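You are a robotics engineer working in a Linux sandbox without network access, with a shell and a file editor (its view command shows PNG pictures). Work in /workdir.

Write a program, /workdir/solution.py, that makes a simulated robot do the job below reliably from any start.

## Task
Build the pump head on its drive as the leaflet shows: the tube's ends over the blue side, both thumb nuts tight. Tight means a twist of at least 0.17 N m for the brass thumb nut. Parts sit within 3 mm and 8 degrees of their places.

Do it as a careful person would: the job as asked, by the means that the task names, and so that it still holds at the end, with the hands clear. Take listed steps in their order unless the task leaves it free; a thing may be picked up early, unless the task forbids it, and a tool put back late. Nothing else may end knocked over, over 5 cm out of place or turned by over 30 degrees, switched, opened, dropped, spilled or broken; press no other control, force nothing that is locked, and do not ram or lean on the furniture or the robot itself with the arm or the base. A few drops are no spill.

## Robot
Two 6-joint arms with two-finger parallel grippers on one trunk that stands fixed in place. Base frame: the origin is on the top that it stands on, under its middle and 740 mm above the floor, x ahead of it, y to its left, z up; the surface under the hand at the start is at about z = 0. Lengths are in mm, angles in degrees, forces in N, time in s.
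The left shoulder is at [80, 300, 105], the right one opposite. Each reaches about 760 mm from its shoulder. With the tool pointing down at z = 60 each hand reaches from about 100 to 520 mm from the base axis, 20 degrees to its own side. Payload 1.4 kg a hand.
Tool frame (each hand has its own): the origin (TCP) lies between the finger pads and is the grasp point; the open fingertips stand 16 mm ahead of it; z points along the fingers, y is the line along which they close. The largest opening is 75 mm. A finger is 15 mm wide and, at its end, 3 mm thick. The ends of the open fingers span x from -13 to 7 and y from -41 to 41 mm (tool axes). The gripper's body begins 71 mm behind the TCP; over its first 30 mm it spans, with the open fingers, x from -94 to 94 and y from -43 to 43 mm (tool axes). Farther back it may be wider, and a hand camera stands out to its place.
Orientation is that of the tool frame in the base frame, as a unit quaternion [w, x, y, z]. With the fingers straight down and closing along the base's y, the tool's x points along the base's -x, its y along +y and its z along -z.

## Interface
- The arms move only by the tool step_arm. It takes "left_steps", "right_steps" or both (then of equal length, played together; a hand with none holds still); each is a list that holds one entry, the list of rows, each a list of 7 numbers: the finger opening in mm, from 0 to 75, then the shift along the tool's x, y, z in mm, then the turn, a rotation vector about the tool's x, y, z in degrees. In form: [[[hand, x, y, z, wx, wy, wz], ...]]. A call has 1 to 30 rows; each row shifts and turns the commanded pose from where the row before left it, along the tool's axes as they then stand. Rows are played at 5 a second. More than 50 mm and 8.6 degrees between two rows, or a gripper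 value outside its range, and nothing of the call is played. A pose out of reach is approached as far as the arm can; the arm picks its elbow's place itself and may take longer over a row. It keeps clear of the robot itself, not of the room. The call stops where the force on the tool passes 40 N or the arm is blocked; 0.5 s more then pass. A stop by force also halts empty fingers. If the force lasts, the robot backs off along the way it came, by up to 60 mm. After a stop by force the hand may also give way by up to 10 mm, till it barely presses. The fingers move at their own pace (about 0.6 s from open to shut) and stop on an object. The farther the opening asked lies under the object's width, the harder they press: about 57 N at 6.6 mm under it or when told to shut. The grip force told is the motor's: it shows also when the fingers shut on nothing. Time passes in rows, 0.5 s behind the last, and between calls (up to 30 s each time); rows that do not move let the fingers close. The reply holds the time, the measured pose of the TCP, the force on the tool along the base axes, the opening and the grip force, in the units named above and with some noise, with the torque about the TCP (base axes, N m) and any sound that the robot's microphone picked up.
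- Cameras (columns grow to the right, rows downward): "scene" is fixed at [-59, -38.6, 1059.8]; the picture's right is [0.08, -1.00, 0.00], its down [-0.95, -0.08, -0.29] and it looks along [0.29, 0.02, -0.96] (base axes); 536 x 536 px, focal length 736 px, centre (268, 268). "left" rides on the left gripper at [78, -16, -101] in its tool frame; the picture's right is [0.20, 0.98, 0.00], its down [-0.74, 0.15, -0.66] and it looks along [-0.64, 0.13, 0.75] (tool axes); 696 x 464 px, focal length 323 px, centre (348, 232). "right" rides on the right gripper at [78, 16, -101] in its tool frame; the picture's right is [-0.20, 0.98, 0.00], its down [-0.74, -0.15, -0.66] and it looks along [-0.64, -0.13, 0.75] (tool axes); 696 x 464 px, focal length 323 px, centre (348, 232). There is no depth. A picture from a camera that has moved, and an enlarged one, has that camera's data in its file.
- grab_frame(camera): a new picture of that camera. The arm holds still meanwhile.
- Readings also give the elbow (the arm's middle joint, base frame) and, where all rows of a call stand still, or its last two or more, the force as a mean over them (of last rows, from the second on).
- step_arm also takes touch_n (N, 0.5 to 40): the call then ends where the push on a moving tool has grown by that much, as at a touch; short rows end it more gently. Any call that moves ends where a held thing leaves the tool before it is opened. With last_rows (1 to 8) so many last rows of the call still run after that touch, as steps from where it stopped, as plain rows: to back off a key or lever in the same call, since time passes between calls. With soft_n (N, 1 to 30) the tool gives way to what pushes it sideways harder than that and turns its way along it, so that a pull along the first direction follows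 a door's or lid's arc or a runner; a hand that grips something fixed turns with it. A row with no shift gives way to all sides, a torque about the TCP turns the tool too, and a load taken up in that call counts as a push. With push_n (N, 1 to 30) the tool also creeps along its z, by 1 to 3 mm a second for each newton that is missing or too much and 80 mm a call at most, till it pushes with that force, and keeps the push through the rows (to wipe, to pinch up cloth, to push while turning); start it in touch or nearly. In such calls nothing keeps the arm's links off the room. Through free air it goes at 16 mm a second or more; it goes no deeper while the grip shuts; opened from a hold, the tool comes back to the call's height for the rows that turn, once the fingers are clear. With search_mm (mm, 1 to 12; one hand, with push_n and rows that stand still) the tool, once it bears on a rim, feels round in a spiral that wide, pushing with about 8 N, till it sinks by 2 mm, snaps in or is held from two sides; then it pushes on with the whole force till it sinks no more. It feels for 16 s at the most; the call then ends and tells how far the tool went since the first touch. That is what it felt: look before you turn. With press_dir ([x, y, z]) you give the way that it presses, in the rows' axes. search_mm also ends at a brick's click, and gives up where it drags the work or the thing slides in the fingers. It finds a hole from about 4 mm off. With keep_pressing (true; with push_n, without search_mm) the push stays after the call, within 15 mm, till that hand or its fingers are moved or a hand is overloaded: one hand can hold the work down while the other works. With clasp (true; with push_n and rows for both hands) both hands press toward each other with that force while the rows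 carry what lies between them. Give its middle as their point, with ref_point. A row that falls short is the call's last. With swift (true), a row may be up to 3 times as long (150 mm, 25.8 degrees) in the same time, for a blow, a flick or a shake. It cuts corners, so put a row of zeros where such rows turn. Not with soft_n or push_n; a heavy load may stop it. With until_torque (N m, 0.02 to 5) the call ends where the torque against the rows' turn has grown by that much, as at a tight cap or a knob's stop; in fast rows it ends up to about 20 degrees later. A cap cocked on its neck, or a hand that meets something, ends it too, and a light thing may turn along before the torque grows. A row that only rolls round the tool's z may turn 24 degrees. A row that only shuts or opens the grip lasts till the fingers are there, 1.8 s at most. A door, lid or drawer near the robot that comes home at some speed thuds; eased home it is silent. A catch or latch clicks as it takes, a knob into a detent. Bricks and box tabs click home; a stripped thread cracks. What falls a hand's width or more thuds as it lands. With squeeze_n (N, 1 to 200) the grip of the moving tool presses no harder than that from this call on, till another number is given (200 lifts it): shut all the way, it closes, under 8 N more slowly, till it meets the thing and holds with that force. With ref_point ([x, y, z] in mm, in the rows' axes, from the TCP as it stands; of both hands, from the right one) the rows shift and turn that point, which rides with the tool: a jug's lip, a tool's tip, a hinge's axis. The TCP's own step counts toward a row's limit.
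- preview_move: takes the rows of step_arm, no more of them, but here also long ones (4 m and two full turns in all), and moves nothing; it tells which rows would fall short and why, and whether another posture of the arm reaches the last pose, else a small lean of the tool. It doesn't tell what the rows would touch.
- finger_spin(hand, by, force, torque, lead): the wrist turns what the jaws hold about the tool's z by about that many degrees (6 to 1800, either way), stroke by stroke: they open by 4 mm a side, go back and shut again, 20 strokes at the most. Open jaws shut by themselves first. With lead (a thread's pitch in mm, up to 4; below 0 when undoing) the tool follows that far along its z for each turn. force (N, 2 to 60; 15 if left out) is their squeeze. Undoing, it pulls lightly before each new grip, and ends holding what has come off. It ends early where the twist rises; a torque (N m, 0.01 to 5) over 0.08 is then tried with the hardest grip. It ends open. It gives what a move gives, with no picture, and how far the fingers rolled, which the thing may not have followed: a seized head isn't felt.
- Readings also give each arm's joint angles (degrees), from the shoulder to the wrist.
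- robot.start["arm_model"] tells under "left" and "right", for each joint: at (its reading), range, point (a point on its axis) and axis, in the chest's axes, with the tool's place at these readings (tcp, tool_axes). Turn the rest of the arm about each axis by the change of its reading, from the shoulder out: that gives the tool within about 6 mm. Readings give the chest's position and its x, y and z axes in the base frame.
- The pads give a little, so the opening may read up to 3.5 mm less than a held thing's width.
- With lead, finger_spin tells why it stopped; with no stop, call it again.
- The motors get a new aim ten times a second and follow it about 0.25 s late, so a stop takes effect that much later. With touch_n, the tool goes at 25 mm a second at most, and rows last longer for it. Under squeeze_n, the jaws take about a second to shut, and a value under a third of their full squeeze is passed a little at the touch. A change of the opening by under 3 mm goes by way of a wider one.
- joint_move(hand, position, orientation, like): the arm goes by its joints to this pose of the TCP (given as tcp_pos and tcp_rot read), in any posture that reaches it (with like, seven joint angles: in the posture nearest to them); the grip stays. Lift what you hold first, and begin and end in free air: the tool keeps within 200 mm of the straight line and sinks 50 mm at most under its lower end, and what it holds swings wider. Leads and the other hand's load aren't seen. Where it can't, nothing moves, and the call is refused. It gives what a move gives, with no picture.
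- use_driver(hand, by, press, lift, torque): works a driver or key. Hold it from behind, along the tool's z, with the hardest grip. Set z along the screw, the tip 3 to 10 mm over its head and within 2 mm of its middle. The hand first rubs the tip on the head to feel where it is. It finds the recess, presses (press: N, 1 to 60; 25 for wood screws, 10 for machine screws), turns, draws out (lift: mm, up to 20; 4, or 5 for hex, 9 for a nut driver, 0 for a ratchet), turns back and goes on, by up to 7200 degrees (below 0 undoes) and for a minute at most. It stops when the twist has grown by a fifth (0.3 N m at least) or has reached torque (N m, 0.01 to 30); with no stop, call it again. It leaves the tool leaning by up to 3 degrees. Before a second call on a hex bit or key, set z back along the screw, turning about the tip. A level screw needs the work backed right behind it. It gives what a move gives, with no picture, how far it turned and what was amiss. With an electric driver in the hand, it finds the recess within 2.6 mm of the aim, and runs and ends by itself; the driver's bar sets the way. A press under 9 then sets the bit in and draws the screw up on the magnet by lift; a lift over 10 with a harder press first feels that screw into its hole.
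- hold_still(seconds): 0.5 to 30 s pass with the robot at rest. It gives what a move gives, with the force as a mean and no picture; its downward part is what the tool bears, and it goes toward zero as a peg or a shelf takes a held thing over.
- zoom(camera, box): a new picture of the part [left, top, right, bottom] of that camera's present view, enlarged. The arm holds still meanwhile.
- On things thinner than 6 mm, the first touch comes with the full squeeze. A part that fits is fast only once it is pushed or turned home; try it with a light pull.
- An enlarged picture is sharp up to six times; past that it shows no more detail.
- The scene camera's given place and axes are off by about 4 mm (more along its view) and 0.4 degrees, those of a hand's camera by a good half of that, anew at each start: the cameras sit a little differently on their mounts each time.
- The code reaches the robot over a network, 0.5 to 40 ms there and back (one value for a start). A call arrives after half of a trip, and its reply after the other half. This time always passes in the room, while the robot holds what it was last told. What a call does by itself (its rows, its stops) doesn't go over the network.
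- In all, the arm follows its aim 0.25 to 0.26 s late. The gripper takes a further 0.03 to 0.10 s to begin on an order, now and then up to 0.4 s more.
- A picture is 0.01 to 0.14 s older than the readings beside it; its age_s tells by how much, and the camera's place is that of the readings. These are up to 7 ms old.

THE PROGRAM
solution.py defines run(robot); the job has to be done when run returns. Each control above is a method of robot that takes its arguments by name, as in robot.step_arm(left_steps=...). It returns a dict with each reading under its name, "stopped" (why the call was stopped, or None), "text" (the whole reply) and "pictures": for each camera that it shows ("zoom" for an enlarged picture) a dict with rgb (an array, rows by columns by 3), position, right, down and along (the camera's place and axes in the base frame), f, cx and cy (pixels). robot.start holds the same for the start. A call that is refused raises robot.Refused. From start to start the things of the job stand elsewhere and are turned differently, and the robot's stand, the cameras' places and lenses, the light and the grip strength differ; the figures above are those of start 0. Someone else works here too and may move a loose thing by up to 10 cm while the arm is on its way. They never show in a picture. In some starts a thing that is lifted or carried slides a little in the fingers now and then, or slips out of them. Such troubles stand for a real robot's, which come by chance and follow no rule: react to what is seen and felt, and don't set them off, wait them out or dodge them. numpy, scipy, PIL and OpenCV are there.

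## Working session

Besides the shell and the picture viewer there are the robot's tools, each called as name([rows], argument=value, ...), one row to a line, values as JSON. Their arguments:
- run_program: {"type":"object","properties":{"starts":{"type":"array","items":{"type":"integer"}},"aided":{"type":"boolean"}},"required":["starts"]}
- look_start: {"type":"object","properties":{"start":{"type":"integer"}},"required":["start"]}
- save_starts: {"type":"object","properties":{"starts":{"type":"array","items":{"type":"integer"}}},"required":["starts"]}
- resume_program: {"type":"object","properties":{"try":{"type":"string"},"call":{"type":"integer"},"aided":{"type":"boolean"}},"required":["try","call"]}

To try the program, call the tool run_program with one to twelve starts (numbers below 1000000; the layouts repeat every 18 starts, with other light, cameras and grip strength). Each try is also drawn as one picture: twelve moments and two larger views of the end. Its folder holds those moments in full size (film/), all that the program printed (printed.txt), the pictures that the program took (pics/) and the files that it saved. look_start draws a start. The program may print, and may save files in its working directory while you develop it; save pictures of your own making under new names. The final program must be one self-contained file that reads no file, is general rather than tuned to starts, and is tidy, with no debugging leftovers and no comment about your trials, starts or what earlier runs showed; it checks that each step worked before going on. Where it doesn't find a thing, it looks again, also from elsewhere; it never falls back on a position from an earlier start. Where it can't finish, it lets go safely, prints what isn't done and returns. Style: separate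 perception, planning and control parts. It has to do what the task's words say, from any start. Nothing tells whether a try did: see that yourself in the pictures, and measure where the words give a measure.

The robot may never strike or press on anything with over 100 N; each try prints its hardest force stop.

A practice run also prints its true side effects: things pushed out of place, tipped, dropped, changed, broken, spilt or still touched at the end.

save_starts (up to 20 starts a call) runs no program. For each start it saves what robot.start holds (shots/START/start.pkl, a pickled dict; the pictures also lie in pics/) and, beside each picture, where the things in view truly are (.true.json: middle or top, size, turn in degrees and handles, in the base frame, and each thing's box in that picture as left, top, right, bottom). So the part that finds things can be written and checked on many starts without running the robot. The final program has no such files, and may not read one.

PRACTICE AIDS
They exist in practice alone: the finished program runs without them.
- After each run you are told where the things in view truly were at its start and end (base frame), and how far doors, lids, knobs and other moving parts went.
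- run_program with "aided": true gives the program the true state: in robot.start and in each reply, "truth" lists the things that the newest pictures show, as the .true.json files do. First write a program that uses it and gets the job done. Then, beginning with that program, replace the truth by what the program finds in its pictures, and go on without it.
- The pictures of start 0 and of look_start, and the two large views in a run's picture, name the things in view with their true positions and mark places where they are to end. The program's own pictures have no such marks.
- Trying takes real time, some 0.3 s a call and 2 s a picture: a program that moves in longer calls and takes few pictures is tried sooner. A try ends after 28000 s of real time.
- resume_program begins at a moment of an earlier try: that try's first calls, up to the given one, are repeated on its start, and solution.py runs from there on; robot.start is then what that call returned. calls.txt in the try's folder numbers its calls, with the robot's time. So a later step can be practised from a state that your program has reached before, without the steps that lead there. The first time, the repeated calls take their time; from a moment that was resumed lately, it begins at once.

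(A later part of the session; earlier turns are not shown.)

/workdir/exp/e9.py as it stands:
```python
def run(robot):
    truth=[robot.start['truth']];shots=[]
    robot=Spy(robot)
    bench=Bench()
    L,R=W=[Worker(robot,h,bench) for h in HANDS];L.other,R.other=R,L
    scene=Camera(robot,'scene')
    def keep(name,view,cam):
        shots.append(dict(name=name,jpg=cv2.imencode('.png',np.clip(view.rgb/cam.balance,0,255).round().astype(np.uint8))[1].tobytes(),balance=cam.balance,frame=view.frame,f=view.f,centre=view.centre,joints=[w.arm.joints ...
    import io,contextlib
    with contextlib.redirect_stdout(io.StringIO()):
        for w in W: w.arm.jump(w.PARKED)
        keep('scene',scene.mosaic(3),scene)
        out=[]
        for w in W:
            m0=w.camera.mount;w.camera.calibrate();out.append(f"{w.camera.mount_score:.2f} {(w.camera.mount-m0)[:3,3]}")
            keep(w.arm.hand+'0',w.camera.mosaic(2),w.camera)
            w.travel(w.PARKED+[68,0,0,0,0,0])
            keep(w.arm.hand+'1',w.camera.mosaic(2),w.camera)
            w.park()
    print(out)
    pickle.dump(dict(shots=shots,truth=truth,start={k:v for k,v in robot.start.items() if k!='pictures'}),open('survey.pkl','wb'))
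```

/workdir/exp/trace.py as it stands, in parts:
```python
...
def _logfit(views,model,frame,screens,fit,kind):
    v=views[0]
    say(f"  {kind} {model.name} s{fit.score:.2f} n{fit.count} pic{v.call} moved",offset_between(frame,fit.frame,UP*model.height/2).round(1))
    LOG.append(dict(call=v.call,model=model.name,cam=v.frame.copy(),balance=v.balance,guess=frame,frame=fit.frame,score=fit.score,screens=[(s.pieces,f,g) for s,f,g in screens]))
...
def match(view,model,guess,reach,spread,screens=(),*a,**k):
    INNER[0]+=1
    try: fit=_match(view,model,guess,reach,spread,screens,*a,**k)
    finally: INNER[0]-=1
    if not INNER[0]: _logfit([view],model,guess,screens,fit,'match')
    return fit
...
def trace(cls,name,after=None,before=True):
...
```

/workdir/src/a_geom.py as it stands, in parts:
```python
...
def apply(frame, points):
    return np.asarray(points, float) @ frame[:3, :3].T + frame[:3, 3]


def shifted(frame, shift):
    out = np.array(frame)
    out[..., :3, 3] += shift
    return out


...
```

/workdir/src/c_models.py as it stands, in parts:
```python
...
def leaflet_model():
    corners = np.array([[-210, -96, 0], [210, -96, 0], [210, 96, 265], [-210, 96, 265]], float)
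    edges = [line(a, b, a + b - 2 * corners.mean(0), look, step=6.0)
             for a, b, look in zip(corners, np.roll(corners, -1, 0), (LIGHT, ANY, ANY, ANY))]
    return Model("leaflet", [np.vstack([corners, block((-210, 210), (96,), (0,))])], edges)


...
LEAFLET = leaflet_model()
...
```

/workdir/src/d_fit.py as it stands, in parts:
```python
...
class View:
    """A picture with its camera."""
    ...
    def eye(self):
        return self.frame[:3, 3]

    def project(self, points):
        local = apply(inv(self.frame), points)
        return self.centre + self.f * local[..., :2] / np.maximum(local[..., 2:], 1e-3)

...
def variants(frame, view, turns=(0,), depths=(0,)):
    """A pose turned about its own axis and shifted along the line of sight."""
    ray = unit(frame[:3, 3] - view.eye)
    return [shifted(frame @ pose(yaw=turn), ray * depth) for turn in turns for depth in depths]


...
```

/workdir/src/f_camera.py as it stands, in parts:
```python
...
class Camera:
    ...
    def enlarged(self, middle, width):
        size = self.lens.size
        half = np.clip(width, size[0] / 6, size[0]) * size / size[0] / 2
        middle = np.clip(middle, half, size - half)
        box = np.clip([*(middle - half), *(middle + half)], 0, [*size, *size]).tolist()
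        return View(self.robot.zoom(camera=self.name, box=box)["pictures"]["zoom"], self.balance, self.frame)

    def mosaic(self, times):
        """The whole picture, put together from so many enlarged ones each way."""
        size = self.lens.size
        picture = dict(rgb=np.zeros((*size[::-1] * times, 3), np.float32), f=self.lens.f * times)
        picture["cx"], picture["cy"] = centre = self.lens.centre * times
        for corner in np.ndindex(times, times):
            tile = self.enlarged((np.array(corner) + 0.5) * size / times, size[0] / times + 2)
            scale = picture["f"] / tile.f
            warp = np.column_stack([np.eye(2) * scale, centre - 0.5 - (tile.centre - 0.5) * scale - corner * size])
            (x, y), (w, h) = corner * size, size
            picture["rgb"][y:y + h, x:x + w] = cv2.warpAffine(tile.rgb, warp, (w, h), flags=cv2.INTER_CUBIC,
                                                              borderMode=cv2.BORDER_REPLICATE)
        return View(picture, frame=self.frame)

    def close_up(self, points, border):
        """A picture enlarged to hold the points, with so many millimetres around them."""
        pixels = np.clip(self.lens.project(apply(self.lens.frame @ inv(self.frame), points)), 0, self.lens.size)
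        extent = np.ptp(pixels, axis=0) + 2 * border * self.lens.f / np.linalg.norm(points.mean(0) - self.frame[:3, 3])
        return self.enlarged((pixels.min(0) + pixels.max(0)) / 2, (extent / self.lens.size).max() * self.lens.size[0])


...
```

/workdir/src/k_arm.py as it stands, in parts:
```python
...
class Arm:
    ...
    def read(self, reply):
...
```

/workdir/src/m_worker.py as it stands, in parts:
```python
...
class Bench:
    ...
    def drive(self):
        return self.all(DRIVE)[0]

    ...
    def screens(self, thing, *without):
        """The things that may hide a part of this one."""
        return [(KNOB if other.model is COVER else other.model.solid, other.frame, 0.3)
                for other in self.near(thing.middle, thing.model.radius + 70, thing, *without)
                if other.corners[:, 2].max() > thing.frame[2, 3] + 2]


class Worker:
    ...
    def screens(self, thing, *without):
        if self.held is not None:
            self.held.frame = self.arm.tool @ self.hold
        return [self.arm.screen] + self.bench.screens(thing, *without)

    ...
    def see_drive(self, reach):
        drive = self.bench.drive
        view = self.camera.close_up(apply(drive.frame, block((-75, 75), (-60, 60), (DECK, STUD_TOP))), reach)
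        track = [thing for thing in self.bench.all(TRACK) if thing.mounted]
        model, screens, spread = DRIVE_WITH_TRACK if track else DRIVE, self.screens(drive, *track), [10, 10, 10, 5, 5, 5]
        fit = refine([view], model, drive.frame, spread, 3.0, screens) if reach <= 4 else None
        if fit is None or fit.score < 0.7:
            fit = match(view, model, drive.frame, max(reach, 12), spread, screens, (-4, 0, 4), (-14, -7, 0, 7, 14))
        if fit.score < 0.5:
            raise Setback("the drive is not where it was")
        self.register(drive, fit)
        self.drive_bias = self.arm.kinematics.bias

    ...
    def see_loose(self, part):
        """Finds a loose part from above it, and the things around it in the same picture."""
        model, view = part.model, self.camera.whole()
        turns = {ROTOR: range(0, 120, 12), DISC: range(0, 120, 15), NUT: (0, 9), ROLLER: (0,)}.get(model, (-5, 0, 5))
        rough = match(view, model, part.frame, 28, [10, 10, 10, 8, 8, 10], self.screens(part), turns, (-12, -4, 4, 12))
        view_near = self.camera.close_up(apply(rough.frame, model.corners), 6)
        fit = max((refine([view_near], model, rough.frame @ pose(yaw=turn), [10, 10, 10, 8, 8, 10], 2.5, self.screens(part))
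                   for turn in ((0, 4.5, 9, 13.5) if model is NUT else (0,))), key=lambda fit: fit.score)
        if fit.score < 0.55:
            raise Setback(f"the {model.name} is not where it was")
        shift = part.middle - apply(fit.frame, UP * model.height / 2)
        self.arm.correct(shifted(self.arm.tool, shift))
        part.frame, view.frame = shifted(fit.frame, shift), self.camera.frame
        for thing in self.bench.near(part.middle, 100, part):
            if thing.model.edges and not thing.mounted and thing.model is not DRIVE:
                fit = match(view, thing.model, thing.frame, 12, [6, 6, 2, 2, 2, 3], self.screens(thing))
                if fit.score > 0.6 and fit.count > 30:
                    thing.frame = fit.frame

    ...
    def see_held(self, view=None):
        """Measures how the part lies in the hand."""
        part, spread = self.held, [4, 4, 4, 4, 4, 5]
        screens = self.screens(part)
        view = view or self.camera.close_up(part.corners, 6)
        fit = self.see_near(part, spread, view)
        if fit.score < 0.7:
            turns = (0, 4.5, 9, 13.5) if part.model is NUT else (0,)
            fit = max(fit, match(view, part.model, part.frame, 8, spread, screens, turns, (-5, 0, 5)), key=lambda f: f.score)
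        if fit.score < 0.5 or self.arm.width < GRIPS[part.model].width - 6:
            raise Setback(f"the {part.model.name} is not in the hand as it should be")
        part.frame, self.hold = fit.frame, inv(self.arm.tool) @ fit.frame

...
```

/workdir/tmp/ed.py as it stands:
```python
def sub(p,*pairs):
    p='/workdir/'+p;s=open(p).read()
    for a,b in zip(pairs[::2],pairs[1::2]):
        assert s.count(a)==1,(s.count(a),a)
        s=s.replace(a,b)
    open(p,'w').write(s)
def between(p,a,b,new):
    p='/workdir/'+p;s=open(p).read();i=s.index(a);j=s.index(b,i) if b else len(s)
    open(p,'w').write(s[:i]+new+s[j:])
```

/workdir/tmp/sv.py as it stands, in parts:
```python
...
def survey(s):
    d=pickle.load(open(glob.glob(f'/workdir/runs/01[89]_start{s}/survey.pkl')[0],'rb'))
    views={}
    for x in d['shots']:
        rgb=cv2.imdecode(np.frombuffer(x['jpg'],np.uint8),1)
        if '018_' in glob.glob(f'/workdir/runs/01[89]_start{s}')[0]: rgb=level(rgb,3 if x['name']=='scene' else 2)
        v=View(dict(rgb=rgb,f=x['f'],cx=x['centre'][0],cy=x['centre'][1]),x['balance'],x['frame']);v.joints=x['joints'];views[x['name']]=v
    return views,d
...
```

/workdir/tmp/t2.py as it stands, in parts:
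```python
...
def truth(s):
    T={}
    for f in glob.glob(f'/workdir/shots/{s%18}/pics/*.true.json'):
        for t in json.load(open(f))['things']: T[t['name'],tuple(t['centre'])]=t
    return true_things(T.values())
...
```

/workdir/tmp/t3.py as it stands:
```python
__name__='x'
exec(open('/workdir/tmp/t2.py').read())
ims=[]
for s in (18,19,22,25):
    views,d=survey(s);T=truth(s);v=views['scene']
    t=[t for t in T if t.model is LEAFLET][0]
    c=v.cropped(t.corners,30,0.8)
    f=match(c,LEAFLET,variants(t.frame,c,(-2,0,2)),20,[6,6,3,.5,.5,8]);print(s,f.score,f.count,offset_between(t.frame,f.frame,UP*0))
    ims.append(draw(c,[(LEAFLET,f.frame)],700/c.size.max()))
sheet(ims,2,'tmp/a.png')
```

View /workdir/tmp/a.png

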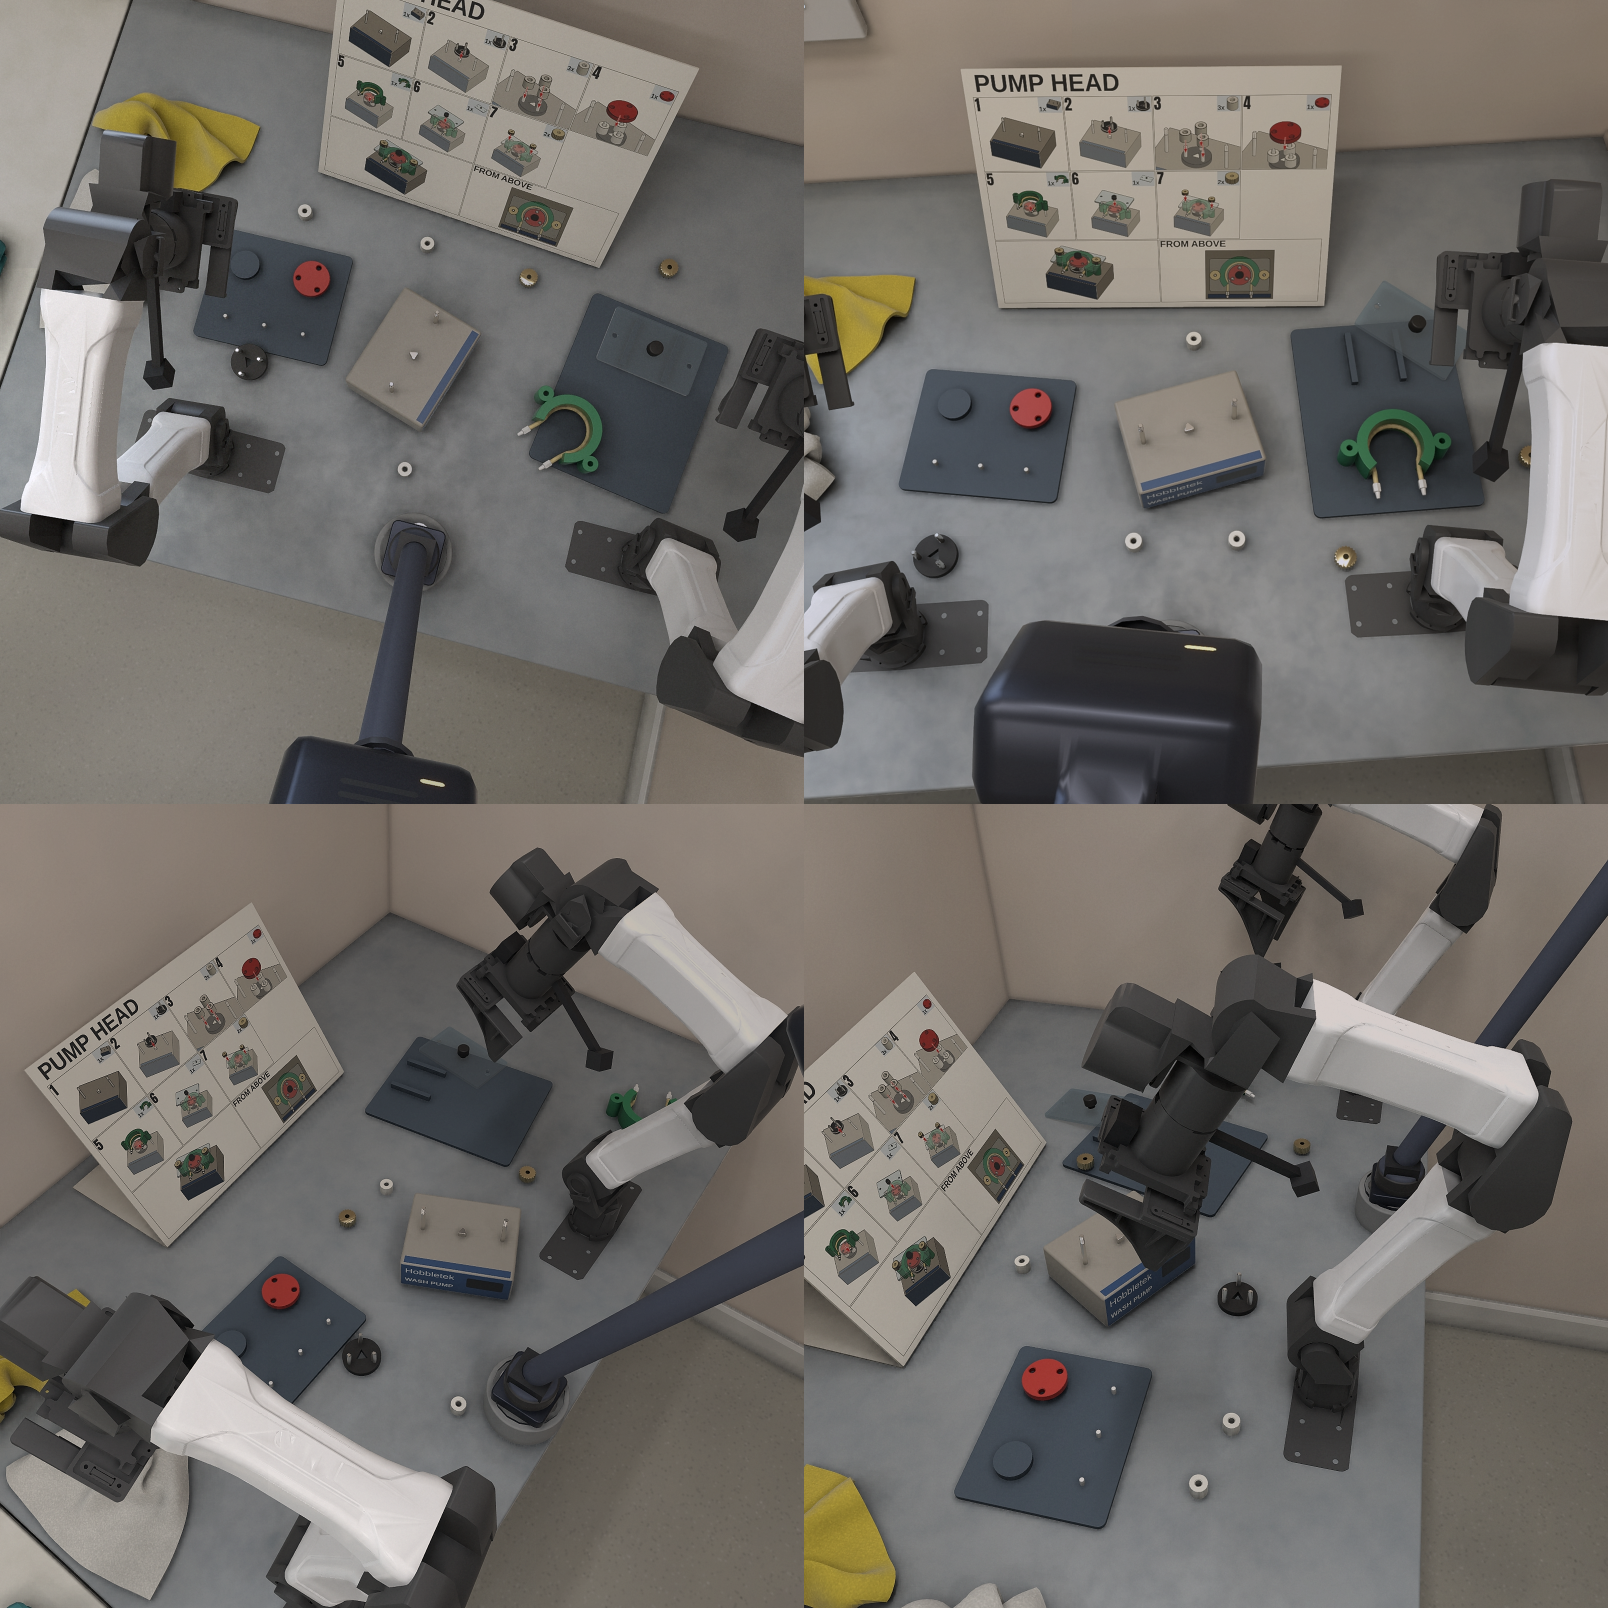

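```bash
cd /workdir && cat > tmp/t.py <<'E'
exec(open('/workdir/tmp/ed.py').read())
sub('src/c_models.py','[210, 96, 265], [-210, 96, 265]]','[210, 0, 265], [-210, 0, 265]]')
between('src/f_camera.py','    def mosaic(','    def close_up','''    def mosaic(self, times):
        """The whole picture, put together from so many enlarged ones each way, all made equally bright."""
        whole = self.whole()
        (w, h), centre = whole.size, whole.centre * times
        rgb = cv2.resize(whole.rgb, None, fx=times, fy=times)
        for corner in np.ndindex(times, times):
            tile = self.enlarged((np.array(corner) + 0.5) * whole.size / times, w / times + 2)
            scale, (x, y) = whole.f * times / tile.f, corner * whole.size
            warp = np.column_stack([np.eye(2) * scale, centre - 0.5 - (tile.centre - 0.5) * scale - [x, y]])
            sharp = cv2.warpAffine(tile.rgb, warp, (w, h), flags=cv2.INTER_CUBIC, borderMode=cv2.BORDER_REPLICATE)
            rgb[y:y + h, x:x + w] = sharp * np.median((rgb[y:y + h, x:x + w].sum(-1) + 1) / (np.abs(sharp.sum(-1)) + 1))
        return View(dict(rgb=rgb, f=whole.f * times, cx=centre[0], cy=centre[1]), frame=self.frame)

''')
sub('src/m_worker.py','fit = match(view, model, drive.frame, max(reach, 12), spread, screens, (-4, 0, 4), (-14, -7, 0, 7, 14))',
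 'fit = match(view, model, variants(drive.frame, view, (-4, 0, 4), (-14, -7, 0, 7, 14)), max(reach, 12), spread, screens)',
 'rough = match(view, model, part.frame, 28, [10, 10, 10, 8, 8, 10], self.screens(part), turns, (-12, -4, 4, 12))',
 'rough = match(view, model, variants(part.frame, view, turns, (-12, -4, 4, 12)), 28, [10, 10, 10, 8, 8, 10], self.screens(part))',
 'fit = match(view, thing.model, thing.frame, 12,','fit = match(view, thing.model, [thing.frame], 12,',
 'match(view, part.model, part.frame, 8, spread, screens, turns, (-5, 0, 5))','match(view, part.model, variants(part.frame, view, turns, (-5, 0, 5)), 8, spread, screens)')
sub('exp/trace.py','_logfit([view],model,guess,screens','_logfit([view],model,guess[len(guess)//2],screens')
E
python3 tmp/t.py && ./mk.sh exp/trace.py exp/e9.py && python3 tmp/t3.py
```

```text
18 0.4286889899484758 223 [ 0.15 -7.83 -0.09 -0.49 -0.11 -0.27]
19 0.4371584602066797 232 [10.3   5.8   4.93 -0.4  -0.12  1.35]
22 0.46630489304489575 232 [-8.65 13.21 -0.5  -0.14  0.1   1.31]
25 0.49497421898965566 195 [-0.68  4.23  2.86 -0.31  0.02 -0.3 ]
```

run_program(starts=[27,28,29,30,31,32,33,34,35], aided=true)

```text
start 27: the program ran to its end; ended at 15 s after 38 calls; force stops 0; side effects: none; picture: runs/019_start27/film.png
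truly, at the start (base frame, mm): spare pump drive middle [231.0, -32.0, 53.0], turned 179.0 degrees; pump rotor middle [202.0, 285.0, 19.0], turned 94.0 degrees; pump roller middle [457.0, 63.0, 8.0], turned 101.0 degrees; pump roller middle [446.0, -61.0, 8.0], turned -110.0 degrees; pump roller middle [368.0, 32.0, 8.0], turned -135.0 degrees; roller keeper disc middle [346.0, 161.0, 18.0], turned -107.0 degrees; tube track middle [213.0, -467.0, 17.0], turned -45.0 degrees; pump head cover middle [442.0, -353.0, 23.0], turned 17.0 degrees; brass thumb nut middle [362.0, -22.0, 8.0], turned 173.0 degrees; pump housing board middle [343.0, -293.0, 8.0], turned -87.0 degrees; rotor parts board middle [311.0, 207.0, 8.0], turned -87.0 degrees; white spill cloth middle [339.0, 458.0, 18.0], its own corners [[412.0, 477.0, 3.0], [294.0, 417.0, 3.0], [215.0, 523.0, 3.0], [455.0, 521.0, 3.0]], 45% lying open; yellow spill cloth middle [526.0, 434.0, 21.0], its own corners [[548.0, 469.0, 3.0], [513.0, 538.0, 14.0], [442.0, 404.0, 3.0], [577.0, 312.0, 3.0]], 36% lying open; pump leaflet middle [615.0, -21.0, 133.0], turned -87.0 degrees
truly, at the end (base frame, mm): spare pump drive middle [231.0, -32.0, 53.0], turned 179.0 degrees; pump rotor middle [202.0, 285.0, 19.0], turned 94.0 degrees; pump roller middle [457.0, 63.0, 8.0], turned 101.0 degrees; pump roller middle [446.0, -61.0, 8.0], turned -110.0 degrees; pump roller middle [368.0, 32.0, 8.0], turned -135.0 degrees; roller keeper disc middle [346.0, 161.0, 18.0], turned -107.0 degrees; tube track middle [213.0, -467.0, 17.0], turned -45.0 degrees; pump head cover middle [442.0, -353.0, 23.0], turned 17.0 degrees; brass thumb nut middle [362.0, -22.0, 8.0], turned 173.0 degrees; pump housing board middle [343.0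, -293.0, 8.0], turned -87.0 degrees; rotor parts board middle [311.0, 207.0, 8.0], turned -87.0 degrees; white spill cloth middle [339.0, 458.0, 18.0], its own corners [[412.0, 477.0, 3.0], [294.0, 417.0, 3.0], [215.0, 523.0, 3.0], [455.0, 521.0, 3.0]], 45% lying open; yellow spill cloth middle [526.0, 434.0, 21.0], its own corners [[548.0, 469.0, 3.0], [513.0, 538.0, 14.0], [442.0, 404.0, 3.0], [577.0, 312.0, 3.0]], 36% lying open
['0.88 [-2.13  1.51 -1.48]', '0.90 [3.1  1.32 0.61]']

start 28: the program ran to its end; ended at 16 s after 38 calls; force stops 0; side effects: none; picture: runs/019_start28/film.png
truly, at the start (base frame, mm): spare pump drive middle [439.0, 74.0, 53.0], turned -91.0 degrees; pump rotor middle [325.0, 339.0, 27.0], turned -143.0 degrees; pump roller middle [262.0, 98.0, 8.0], turned -161.0 degrees; pump roller middle [73.0, 85.0, 8.0], turned -42.0 degrees; pump roller middle [362.0, -69.0, 8.0], turned -8.0 degrees; roller keeper disc middle [352.0, 226.0, 18.0], turned -109.0 degrees; tube track middle [120.0, -87.0, 17.0], turned 83.0 degrees; pump head cover middle [190.0, -395.0, 12.0], turned 178.0 degrees; brass thumb nut middle [308.0, -141.0, 14.0], turned 167.0 degrees; brass thumb nut middle [233.0, 2.0, 8.0], turned 0.0 degrees; rotor parts board middle [319.0, 273.0, 8.0], turned -89.0 degrees; pump housing board middle [335.0, -233.0, 8.0], turned -90.0 degrees; white spill cloth middle [339.0, 508.0, 18.0], its own corners [[412.0, 527.0, 3.0], [294.0, 467.0, 3.0], [215.0, 573.0, 3.0], [455.0, 571.0, 3.0]], 45% lying open; yellow spill cloth middle [526.0, 484.0, 21.0], its own corners [[548.0, 519.0, 3.0], [513.0, 588.0, 14.0], [442.0, 454.0, 3.0], [577.0, 362.0, 3.0]], 36% lying open; pump leaflet middle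 [622.0, 26.0, 133.0], turned -91.0 degrees
truly, at the end (base frame, mm): spare pump drive middle [439.0, 74.0, 53.0], turned -91.0 degrees; pump rotor middle [325.0, 339.0, 27.0], turned -143.0 degrees; pump roller middle [262.0, 98.0, 8.0], turned -161.0 degrees; pump roller middle [73.0, 85.0, 8.0], turned -42.0 degrees; pump roller middle [362.0, -69.0, 8.0], turned -8.0 degrees; roller keeper disc middle [352.0, 226.0, 18.0], turned -109.0 degrees; tube track middle [120.0, -87.0, 17.0], turned 83.0 degrees; pump head cover middle [190.0, -395.0, 12.0], turned 178.0 degrees; brass thumb nut middle [308.0, -141.0, 14.0], turned 167.0 degrees; brass thumb nut middle [233.0, 2.0, 8.0], turned 0.0 degrees; rotor parts board middle [319.0, 273.0, 8.0], turned -89.0 degrees; pump housing board middle [335.0, -233.0, 8.0], turned -90.0 degrees; white spill cloth middle [339.0, 508.0, 18.0], its own corners [[412.0, 527.0, 3.0], [294.0, 467.0, 3.0], [215.0, 573.0, 3.0], [455.0, 571.0, 3.0]], 45% lying open; yellow spill cloth middle [526.0, 484.0, 21.0], its own corners [[548.0, 519.0, 3.0], [513.0, 588.0, 14.0], [442.0, 454.0, 3.0], [577.0, 362.0, 3.0]], 36% lying open
['0.89 [ 0.82 -1.18  0.87]', '0.90 [-1.09  1.27  4.24]']

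start 29: the program ran to its end; ended at 14 s after 38 calls; force stops 0; side effects: none; picture: runs/019_start29/film.png
truly, at the start (base frame, mm): spare pump drive middle [217.0, -3.0, 53.0], turned 174.0 degrees; pump rotor middle [414.0, 304.0, 20.0], turned -95.0 degrees; pump roller middle [457.0, 73.0, 8.0], turned -7.0 degrees; pump roller middle [353.0, 66.0, 8.0], turned -173.0 degrees; pump roller middle [282.0, 278.0, 14.0], turned 69.0 degrees; roller keeper disc middle [380.0, 157.0, 18.0], turned -116.0 degrees; tube track middle [258.0, -199.0, 21.0], turned -45.0 degrees; brass thumb nut middle [429.0, -117.0, 8.0], turned 72.0 degrees; brass thumb nut middle [335.0, -397.0, 14.0], turned -11.0 degrees; pump housing board middle [332.0, -302.0, 8.0], turned -87.0 degrees; rotor parts board middle [353.0, 208.0, 8.0], turned -96.0 degrees; white spill cloth middle [339.0, 458.0, 18.0], its own corners [[412.0, 477.0, 3.0], [294.0, 417.0, 3.0], [215.0, 523.0, 3.0], [455.0, 521.0, 3.0]], 45% lying open; yellow spill cloth middle [526.0, 434.0, 21.0], its own corners [[548.0, 469.0, 3.0], [513.0, 538.0, 14.0], [442.0, 404.0, 3.0], [577.0, 312.0, 3.0]], 36% lying open; pump leaflet middle [619.0, -15.0, 133.0], turned -92.0 degrees
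truly, at the end (base frame, mm): spare pump drive middle [217.0, -3.0, 53.0], turned 174.0 degrees; pump rotor middle [414.0, 304.0, 20.0], turned -95.0 degrees; pump roller middle [457.0, 73.0, 8.0], turned -7.0 degrees; pump roller middle [353.0, 66.0, 8.0], turned -173.0 degrees; pump roller middle [282.0, 278.0, 14.0], turned 69.0 degrees; roller keeper disc middle [380.0, 157.0, 18.0], turned -116.0 degrees; tube track middle [258.0, -199.0, 21.0], turned -45.0 degrees; pump head cover middle [208.0, -413.0, 17.0], turned 147.0 degrees; brass thumb nut middle [429.0, -117.0, 8.0], turned 72.0 degrees; brass thumb nut middle [335.0, -397.0, 14.0], turned -11.0 degrees; pump housing board middle [332.0, -302.0, 8.0], turned -87.0 degrees; white spill cloth middle [339.0, 458.0, 18.0], its own corners [[412.0, 477.0, 3.0], [294.0, 417.0, 3.0], [215.0, 523.0, 3.0], [455.0, 521.0, 3.0]], 45% lying open; rotor parts board middle [353.0, 208.0, 8.0], turned -96.0 degrees; yellow spill cloth middle [526.0, 434.0, 21.0], its own corners [[548.0, 469.0, 3.0], [513.0, 538.0, 14.0], [442.0, 404.0, 3.0], [577.0, 312.0, 3.0]], 36% lying open
['0.90 [ 1.46 -0.37 -1.12]', '0.90 [ 3.12  1.09 -1.13]']

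start 30: the program ran to its end; ended at 14 s after 38 calls; force stops 0; side effects: none; picture: runs/019_start30/film.png
truly, at the start (base frame, mm): spare pump drive middle [391.0, 39.0, 53.0], turned 23.0 degrees; pump rotor middle [314.0, 424.0, 20.0], turned 96.0 degrees; pump roller middle [406.0, 184.0, 8.0], turned 101.0 degrees; pump roller middle [135.0, 207.0, 8.0], turned -8.0 degrees; pump roller middle [180.0, 147.0, 8.0], turned -111.0 degrees; roller keeper disc middle [367.0, 269.0, 18.0], turned -110.0 degrees; tube track middle [194.0, -212.0, 22.0], turned 177.0 degrees; pump head cover middle [182.0, 45.0, 12.0], turned 104.0 degrees; brass thumb nut middle [264.0, 158.0, 8.0], turned -67.0 degrees; brass thumb nut middle [204.0, -352.0, 8.0], turned 54.0 degrees; rotor parts board middle [335.0, 317.0, 8.0], turned -90.0 degrees; pump housing board middle [319.0, -191.0, 8.0], turned -94.0 degrees; white spill cloth middle [339.0, 558.0, 18.0], its own corners [[412.0, 577.0, 3.0], [294.0, 517.0, 3.0], [215.0, 623.0, 3.0], [455.0, 621.0, 3.0]], 45% lying open; yellow spill cloth middle [526.0, 534.0, 21.0], its own corners [[548.0, 569.0, 3.0], [513.0, 638.0, 14.0], [442.0, 504.0, 3.0], [577.0, 412.0, 3.0]], 36% lying open; pump leaflet middle [624.0, 97.0, 133.0], turned -91.0 degrees
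truly, at the end (base frame, mm): spare pump drive middle [391.0, 39.0, 53.0], turned 23.0 degrees; pump roller middle [406.0, 184.0, 8.0], turned 101.0 degrees; pump roller middle [135.0, 207.0, 8.0], turned -8.0 degrees; pump roller middle [180.0, 147.0, 8.0], turned -111.0 degrees; roller keeper disc middle [367.0, 269.0, 18.0], turned -110.0 degrees; tube track middle [194.0, -212.0, 22.0], turned 177.0 degrees; pump head cover middle [182.0, 45.0, 12.0], turned 104.0 degrees; brass thumb nut middle [264.0, 158.0, 8.0], turned -67.0 degrees; brass thumb nut middle [204.0, -352.0, 8.0], turned 54.0 degrees; rotor parts board middle [335.0, 317.0, 8.0], turned -90.0 degrees; pump housing board middle [319.0, -191.0, 8.0], turned -94.0 degrees; white spill cloth middle [339.0, 558.0, 18.0], its own corners [[412.0, 577.0, 3.0], [294.0, 517.0, 3.0], [215.0, 623.0, 3.0], [455.0, 621.0, 3.0]], 45% lying open; yellow spill cloth middle [526.0, 534.0, 21.0], its own corners [[548.0, 569.0, 3.0], [513.0, 638.0, 14.0], [442.0, 504.0, 3.0], [577.0, 412.0, 3.0]], 36% lying open
['0.88 [-2.62 -0.07  5.82]', '0.90 [ 1.54  0.47 -2.02]']

start 31: the program ran to its end; ended at 16 s after 38 calls; force stops 0; side effects: none; picture: runs/019_start31/film.png
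truly, at the start (base frame, mm): spare pump drive middle [325.0, 136.0, 53.0], turned -161.0 degrees; pump rotor middle [178.0, 220.0, 16.0], turned -60.0 degrees; pump roller middle [451.0, 265.0, 8.0], turned 172.0 degrees; pump roller middle [379.0, 278.0, 8.0], turned 92.0 degrees; pump roller middle [209.0, 358.0, 8.0], turned 151.0 degrees; roller keeper disc middle [367.0, 369.0, 18.0], turned -110.0 degrees; tube track middle [177.0, -60.0, 21.0], turned -115.0 degrees; pump head cover middle [400.0, -107.0, 28.0], turned 162.0 degrees; brass thumb nut middle [459.0, 70.0, 8.0], turned -130.0 degrees; rotor parts board middle [335.0, 417.0, 8.0], turned -90.0 degrees; pump leaflet middle [620.0, 195.0, 133.0], turned -93.0 degrees; pump housing board middle [318.0, -76.0, 8.0], turned -94.0 degrees; yellow spill cloth middle [526.0, 634.0, 21.0], its own corners [[548.0, 669.0, 3.0], [513.0, 738.0, 14.0], [442.0, 604.0, 3.0], [577.0, 512.0, 3.0]], 36% lying open; white spill cloth middle [339.0, 658.0, 18.0], its own corners [[412.0, 677.0, 3.0], [294.0, 617.0, 3.0], [215.0, 723.0, 3.0], [455.0, 721.0, 3.0]], 45% lying open
truly, at the end (base frame, mm): spare pump drive middle [325.0, 136.0, 53.0], turned -161.0 degrees; pump rotor middle [178.0, 220.0, 16.0], turned -60.0 degrees; pump roller middle [451.0, 265.0, 8.0], turned 172.0 degrees; pump roller middle [379.0, 278.0, 8.0], turned 92.0 degrees; pump roller middle [209.0, 358.0, 8.0], turned 151.0 degrees; roller keeper disc middle [367.0, 369.0, 18.0], turned -110.0 degrees; tube track middle [177.0, -60.0, 21.0], turned -115.0 degrees; pump head cover middle [400.0, -107.0, 28.0], turned 162.0 degrees; brass thumb nut middle [459.0, 70.0, 8.0], turned -130.0 degrees; rotor parts board middle [335.0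, 417.0, 8.0], turned -90.0 degrees; pump housing board middle [318.0, -76.0, 8.0], turned -94.0 degrees; white spill cloth middle [339.0, 658.0, 18.0], its own corners [[412.0, 677.0, 3.0], [294.0, 617.0, 3.0], [215.0, 723.0, 3.0], [455.0, 721.0, 3.0]], 45% lying open; pump leaflet middle [620.0, 195.0, 133.0], turned -93.0 degrees
['0.90 [ 1.12 -1.26  2.67]', '0.91 [-2.59 -0.88 -1.36]']

start 32: the program ran to its end; ended at 14 s after 38 calls; force stops 0; side effects: none; picture: runs/019_start32/film.png
truly, at the start (base frame, mm): spare pump drive middle [318.0, -134.0, 53.0], turned -154.0 degrees; pump rotor middle [459.0, 5.0, 16.0], turned -54.0 degrees; pump roller middle [86.0, 164.0, 8.0], turned -68.0 degrees; pump roller middle [164.0, -148.0, 8.0], turned -13.0 degrees; pump roller middle [414.0, 145.0, 9.0], turned -91.0 degrees; roller keeper disc middle [348.0, 62.0, 18.0], turned -110.0 degrees; tube track middle [276.0, -404.0, 23.0], turned -90.0 degrees; pump head cover middle [443.0, -429.0, 28.0], turned -36.0 degrees; brass thumb nut middle [97.0, -519.0, 8.0], turned 28.0 degrees; brass thumb nut middle [475.0, -198.0, 8.0], turned -46.0 degrees; white spill cloth middle [339.0, 358.0, 18.0], its own corners [[412.0, 377.0, 3.0], [294.0, 317.0, 3.0], [215.0, 423.0, 3.0], [455.0, 421.0, 3.0]], 45% lying open; yellow spill cloth middle [526.0, 334.0, 21.0], its own corners [[548.0, 369.0, 3.0], [513.0, 438.0, 14.0], [442.0, 304.0, 3.0], [577.0, 212.0, 3.0]], 36% lying open; pump housing board middle [337.0, -404.0, 8.0], turned -90.0 degrees; rotor parts board middle [317.0, 110.0, 8.0], turned -90.0 degrees; pump leaflet middle [613.0, -93.0, 133.0], turned -89.0 degrees
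truly, at the end (base frame, mm): spare pump drive middle [318.0, -134.0, 53.0], turned -154.0 degrees; pump rotor middle [459.0, 5.0, 16.0], turned -54.0 degrees; pump roller middle [86.0, 164.0, 8.0], turned -68.0 degrees; pump roller middle [164.0, -148.0, 8.0], turned -13.0 degrees; pump roller middle [414.0, 145.0, 9.0], turned -91.0 degrees; roller keeper disc middle [348.0, 62.0, 18.0], turned -110.0 degrees; tube track middle [276.0, -404.0, 23.0], turned -90.0 degrees; pump head cover middle [443.0, -429.0, 28.0], turned -36.0 degrees; brass thumb nut middle [97.0, -519.0, 8.0], turned 28.0 degrees; brass thumb nut middle [475.0, -198.0, 8.0], turned -46.0 degrees; white spill cloth middle [339.0, 358.0, 18.0], its own corners [[412.0, 377.0, 3.0], [294.0, 317.0, 3.0], [215.0, 423.0, 3.0], [455.0, 421.0, 3.0]], 45% lying open; pump housing board middle [337.0, -404.0, 8.0], turned -90.0 degrees; rotor parts board middle [317.0, 110.0, 8.0], turned -90.0 degrees; yellow spill cloth middle [526.0, 334.0, 21.0], its own corners [[548.0, 369.0, 3.0], [513.0, 438.0, 14.0], [442.0, 304.0, 3.0], [577.0, 212.0, 3.0]], 36% lying open; folded teal scrub top middle [169.0, 636.0, 29.0], turned -89.0 degrees
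['0.91 [-3.77  1.77  5.9 ]', '0.90 [ 1.01 -1.08 -1.71]']

start 33: the program ran to its end; ended at 15 s after 38 calls; force stops 0; side effects: none; picture: runs/019_start33/film.png
truly, at the start (base frame, mm): spare pump drive middle [202.0, -26.0, 53.0], turned 149.0 degrees; pump rotor middle [442.0, 77.0, 16.0], turned 171.0 degrees; pump roller middle [373.0, 303.0, 14.0], turned -121.0 degrees; pump roller middle [209.0, 111.0, 8.0], turned 108.0 degrees; pump roller middle [376.0, 359.0, 8.0], turned 101.0 degrees; roller keeper disc middle [367.0, 169.0, 18.0], turned -110.0 degrees; tube track middle [267.0, -294.0, 23.0], turned -88.0 degrees; pump head cover middle [390.0, -381.0, 20.0], turned -95.0 degrees; brass thumb nut middle [367.0, 21.0, 8.0], turned -155.0 degrees; brass thumb nut middle [394.0, -62.0, 8.0], turned 8.0 degrees; pump housing board middle [328.0, -291.0, 8.0], turned -88.0 degrees; rotor parts board middle [335.0, 217.0, 8.0], turned -90.0 degrees; white spill cloth middle [339.0, 458.0, 18.0], its own corners [[412.0, 477.0, 3.0], [294.0, 417.0, 3.0], [215.0, 523.0, 3.0], [455.0, 521.0, 3.0]], 45% lying open; yellow spill cloth middle [526.0, 434.0, 21.0], its own corners [[548.0, 469.0, 3.0], [513.0, 538.0, 14.0], [442.0, 404.0, 3.0], [577.0, 312.0, 3.0]], 36% lying open; pump leaflet middle [609.0, -19.0, 133.0], turned -86.0 degrees
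truly, at the end (base frame, mm): spare pump drive middle [202.0, -26.0, 53.0], turned 149.0 degrees; pump rotor middle [442.0, 77.0, 16.0], turned 171.0 degrees; pump roller middle [373.0, 303.0, 14.0], turned -121.0 degrees; pump roller middle [209.0, 111.0, 8.0], turned 108.0 degrees; pump roller middle [376.0, 359.0, 8.0], turned 101.0 degrees; roller keeper disc middle [367.0, 169.0, 18.0], turned -110.0 degrees; tube track middle [267.0, -294.0, 23.0], turned -88.0 degrees; pump head cover middle [390.0, -381.0, 20.0], turned -95.0 degrees; brass thumb nut middle [367.0, 21.0, 8.0], turned -155.0 degrees; brass thumb nut middle [394.0, -62.0, 8.0], turned 8.0 degrees; pump housing board middle [328.0, -291.0, 8.0], turned -88.0 degrees; white spill cloth middle [339.0, 458.0, 18.0], its own corners [[412.0, 477.0, 3.0], [294.0, 417.0, 3.0], [215.0, 523.0, 3.0], [455.0, 521.0, 3.0]], 45% lying open; rotor parts board middle [335.0, 217.0, 8.0], turned -90.0 degrees; yellow spill cloth middle [526.0, 434.0, 21.0], its own corners [[548.0, 469.0, 3.0], [513.0, 538.0, 14.0], [442.0, 404.0, 3.0], [577.0, 312.0, 3.0]], 36% lying open
['0.86 [ 2.5  -1.35 -2.6 ]', '0.90 [ 3.31  2.73 -1.77]']

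start 34: the program ran to its end; ended at 14 s after 38 calls; force stops 0; side effects: none; picture: runs/019_start34/film.png
truly, at the start (base frame, mm): spare pump drive middle [347.0, -172.0, 53.0], turned 24.0 degrees; pump rotor middle [471.0, 15.0, 16.0], turned -65.0 degrees; pump roller middle [158.0, 56.0, 8.0], turned -106.0 degrees; pump roller middle [501.0, 176.0, 8.0], turned 72.0 degrees; pump roller middle [117.0, -101.0, 8.0], turned -140.0 degrees; roller keeper disc middle [367.0, 69.0, 18.0], turned -110.0 degrees; tube track middle [198.0, -492.0, 21.0], turned 132.0 degrees; pump head cover middle [452.0, -474.0, 21.0], turned 130.0 degrees; brass thumb nut middle [200.0, -81.0, 8.0], turned -13.0 degrees; brass thumb nut middle [345.0, -407.0, 14.0], turned 108.0 degrees; white spill cloth middle [339.0, 358.0, 18.0], its own corners [[412.0, 377.0, 3.0], [294.0, 317.0, 3.0], [215.0, 423.0, 3.0], [455.0, 421.0, 3.0]], 45% lying open; yellow spill cloth middle [526.0, 334.0, 21.0], its own corners [[548.0, 369.0, 3.0], [513.0, 438.0, 14.0], [442.0, 304.0, 3.0], [577.0, 212.0, 3.0]], 36% lying open; pump housing board middle [315.0, -402.0, 8.0], turned -92.0 degrees; rotor parts board middle [335.0, 117.0, 8.0], turned -90.0 degrees; pump leaflet middle [628.0, -109.0, 133.0], turned -92.0 degrees
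truly, at the end (base frame, mm): spare pump drive middle [347.0, -172.0, 53.0], turned 24.0 degrees; pump rotor middle [471.0, 15.0, 16.0], turned -65.0 degrees; pump roller middle [158.0, 56.0, 8.0], turned -106.0 degrees; pump roller middle [501.0, 176.0, 8.0], turned 72.0 degrees; pump roller middle [117.0, -101.0, 8.0], turned -140.0 degrees; roller keeper disc middle [367.0, 69.0, 18.0], turned -110.0 degrees; tube track middle [198.0, -492.0, 21.0], turned 132.0 degrees; pump head cover middle [452.0, -474.0, 21.0], turned 130.0 degrees; brass thumb nut middle [200.0, -81.0, 8.0], turned -13.0 degrees; brass thumb nut middle [345.0, -407.0, 14.0], turned 108.0 degrees; white spill cloth middle [339.0, 358.0, 18.0], its own corners [[412.0, 377.0, 3.0], [294.0, 317.0, 3.0], [215.0, 423.0, 3.0], [455.0, 421.0, 3.0]], 45% lying open; pump housing board middle [315.0, -402.0, 8.0], turned -92.0 degrees; rotor parts board middle [335.0, 117.0, 8.0], turned -90.0 degrees; yellow spill cloth middle [526.0, 334.0, 21.0], its own corners [[548.0, 369.0, 3.0], [513.0, 438.0, 14.0], [442.0, 304.0, 3.0], [577.0, 212.0, 3.0]], 36% lying open; folded teal scrub top middle [169.0, 636.0, 29.0], turned -89.0 degrees; folded teal scrub top middle [186.0, 641.0, 9.0], turned -91.0 degrees
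['0.90 [ 1.37 -1.18  1.41]', '0.86 [ 4.    2.75 -2.17]']

start 35: the program ran to its end; ended at 15 s after 38 calls; force stops 0; side effects: none; picture: runs/019_start35/film.png
truly, at the start (base frame, mm): spare pump drive middle [233.0, -216.0, 53.0], turned 166.0 degrees; pump rotor middle [289.0, 154.0, 22.0], turned -19.0 degrees; pump roller middle [148.0, -110.0, 8.0], turned -133.0 degrees; pump roller middle [80.0, -139.0, 8.0], turned -37.0 degrees; pump roller middle [47.0, -83.0, 8.0], turned -137.0 degrees; roller keeper disc middle [317.0, 19.0, 18.0], turned -110.0 degrees; tube track middle [369.0, -451.0, 23.0], turned 136.0 degrees; pump head cover middle [91.0, -460.0, 12.0], turned -111.0 degrees; brass thumb nut middle [368.0, -193.0, 8.0], turned 122.0 degrees; brass thumb nut middle [352.0, -336.0, 14.0], turned -172.0 degrees; yellow spill cloth middle [476.0, 284.0, 21.0], its own corners [[498.0, 319.0, 3.0], [463.0, 388.0, 14.0], [392.0, 254.0, 3.0], [527.0, 162.0, 3.0]], 36% lying open; white spill cloth middle [289.0, 308.0, 18.0], its own corners [[362.0, 327.0, 3.0], [244.0, 267.0, 3.0], [165.0, 373.0, 3.0], [405.0, 371.0, 3.0]], 45% lying open; pump housing board middle [291.0, -429.0, 8.0], turned -87.0 degrees; pump leaflet middle [582.0, -160.0, 133.0], turned -91.0 degrees; rotor parts board middle [285.0, 67.0, 8.0], turned -90.0 degrees
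truly, at the end (base frame, mm): spare pump drive middle [233.0, -216.0, 53.0], turned 166.0 degrees; pump rotor middle [289.0, 154.0, 22.0], turned -19.0 degrees; pump roller middle [148.0, -110.0, 8.0], turned -133.0 degrees; pump roller middle [80.0, -139.0, 8.0], turned -37.0 degrees; pump roller middle [47.0, -83.0, 8.0], turned -137.0 degrees; roller keeper disc middle [317.0, 19.0, 18.0], turned -110.0 degrees; tube track middle [369.0, -451.0, 23.0], turned 136.0 degrees; pump head cover middle [91.0, -460.0, 12.0], turned -111.0 degrees; brass thumb nut middle [368.0, -193.0, 8.0], turned 122.0 degrees; brass thumb nut middle [352.0, -336.0, 14.0], turned -172.0 degrees; white spill cloth middle [289.0, 308.0, 18.0], its own corners [[362.0, 327.0, 3.0], [244.0, 267.0, 3.0], [165.0, 373.0, 3.0], [405.0, 371.0, 3.0]], 45% lying open; pump housing board middle [291.0, -429.0, 8.0], turned -87.0 degrees; yellow spill cloth middle [476.0, 284.0, 21.0], its own corners [[498.0, 319.0, 3.0], [463.0, 388.0, 14.0], [392.0, 254.0, 3.0], [527.0, 162.0, 3.0]], 36% lying open; rotor parts board middle [285.0, 67.0, 8.0], turned -90.0 degrees; folded teal scrub top middle [119.0, 586.0, 29.0], turned -89.0 degrees; folded teal scrub top middle [136.0, 591.0, 9.0], turned -91.0 degrees
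['0.90 [ 0.57  2.33 -1.26]', '0.90 [-0.33 -0.53  1.16]']
```

View /workdir/tmp/a.png

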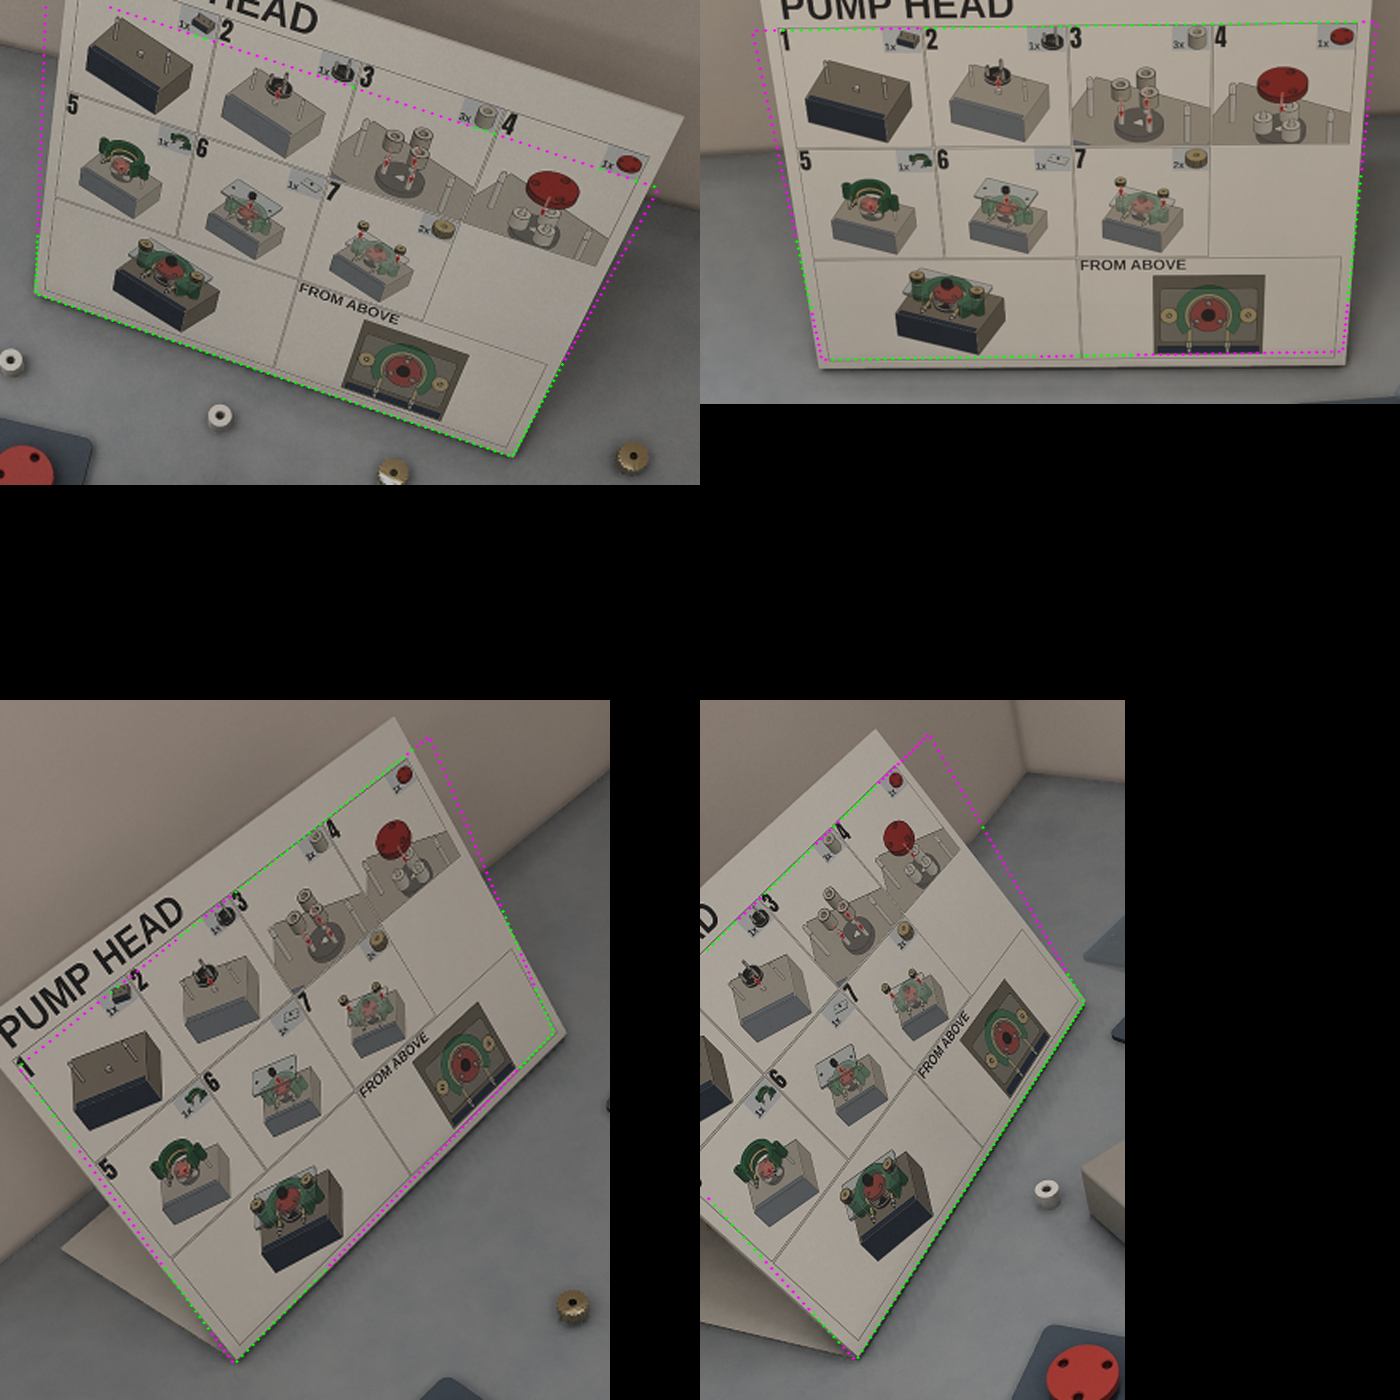

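```bash
cd /workdir && cat > tmp/t.py <<'E'
__name__='x'
exec(open('/workdir/tmp/t2.py').read())
from scipy.optimize import least_squares
D={19:[(195,307),(521,306),(537,66),(157,68)],22:[(166,442),(343,270),(251,100),(25,265)]}
V={s:survey(s)[0]['scene'] for s in D};T={s:[t for t in truth(s) if t.model is LEAFLET][0] for s in D}
def res(p):
    c=np.array([[-210,-96,0],[210,-96,0],[210,p[0],p[1]],[-210,p[0],p[1]]])
    return np.concatenate([(V[s].project(apply(shifted(T[s].frame,[*p[2+2*i:4+2*i],0]),c))/2-D[s]).ravel() for i,s in enumerate(D)])
r=least_squares(res,[40,265,0,0,0,0]);print(r.x,r.fun)
E
python3 tmp/t.py
```

```text
[ 50.8  266.8   -0.13 -10.2    8.27   3.86] [ 0.38 -2.08 -4.37  0.68  0.84  2.89  2.55 -0.93  1.46  2.06 -0.02 -1.38 -0.26 -3.24 -1.01  0.97]
```

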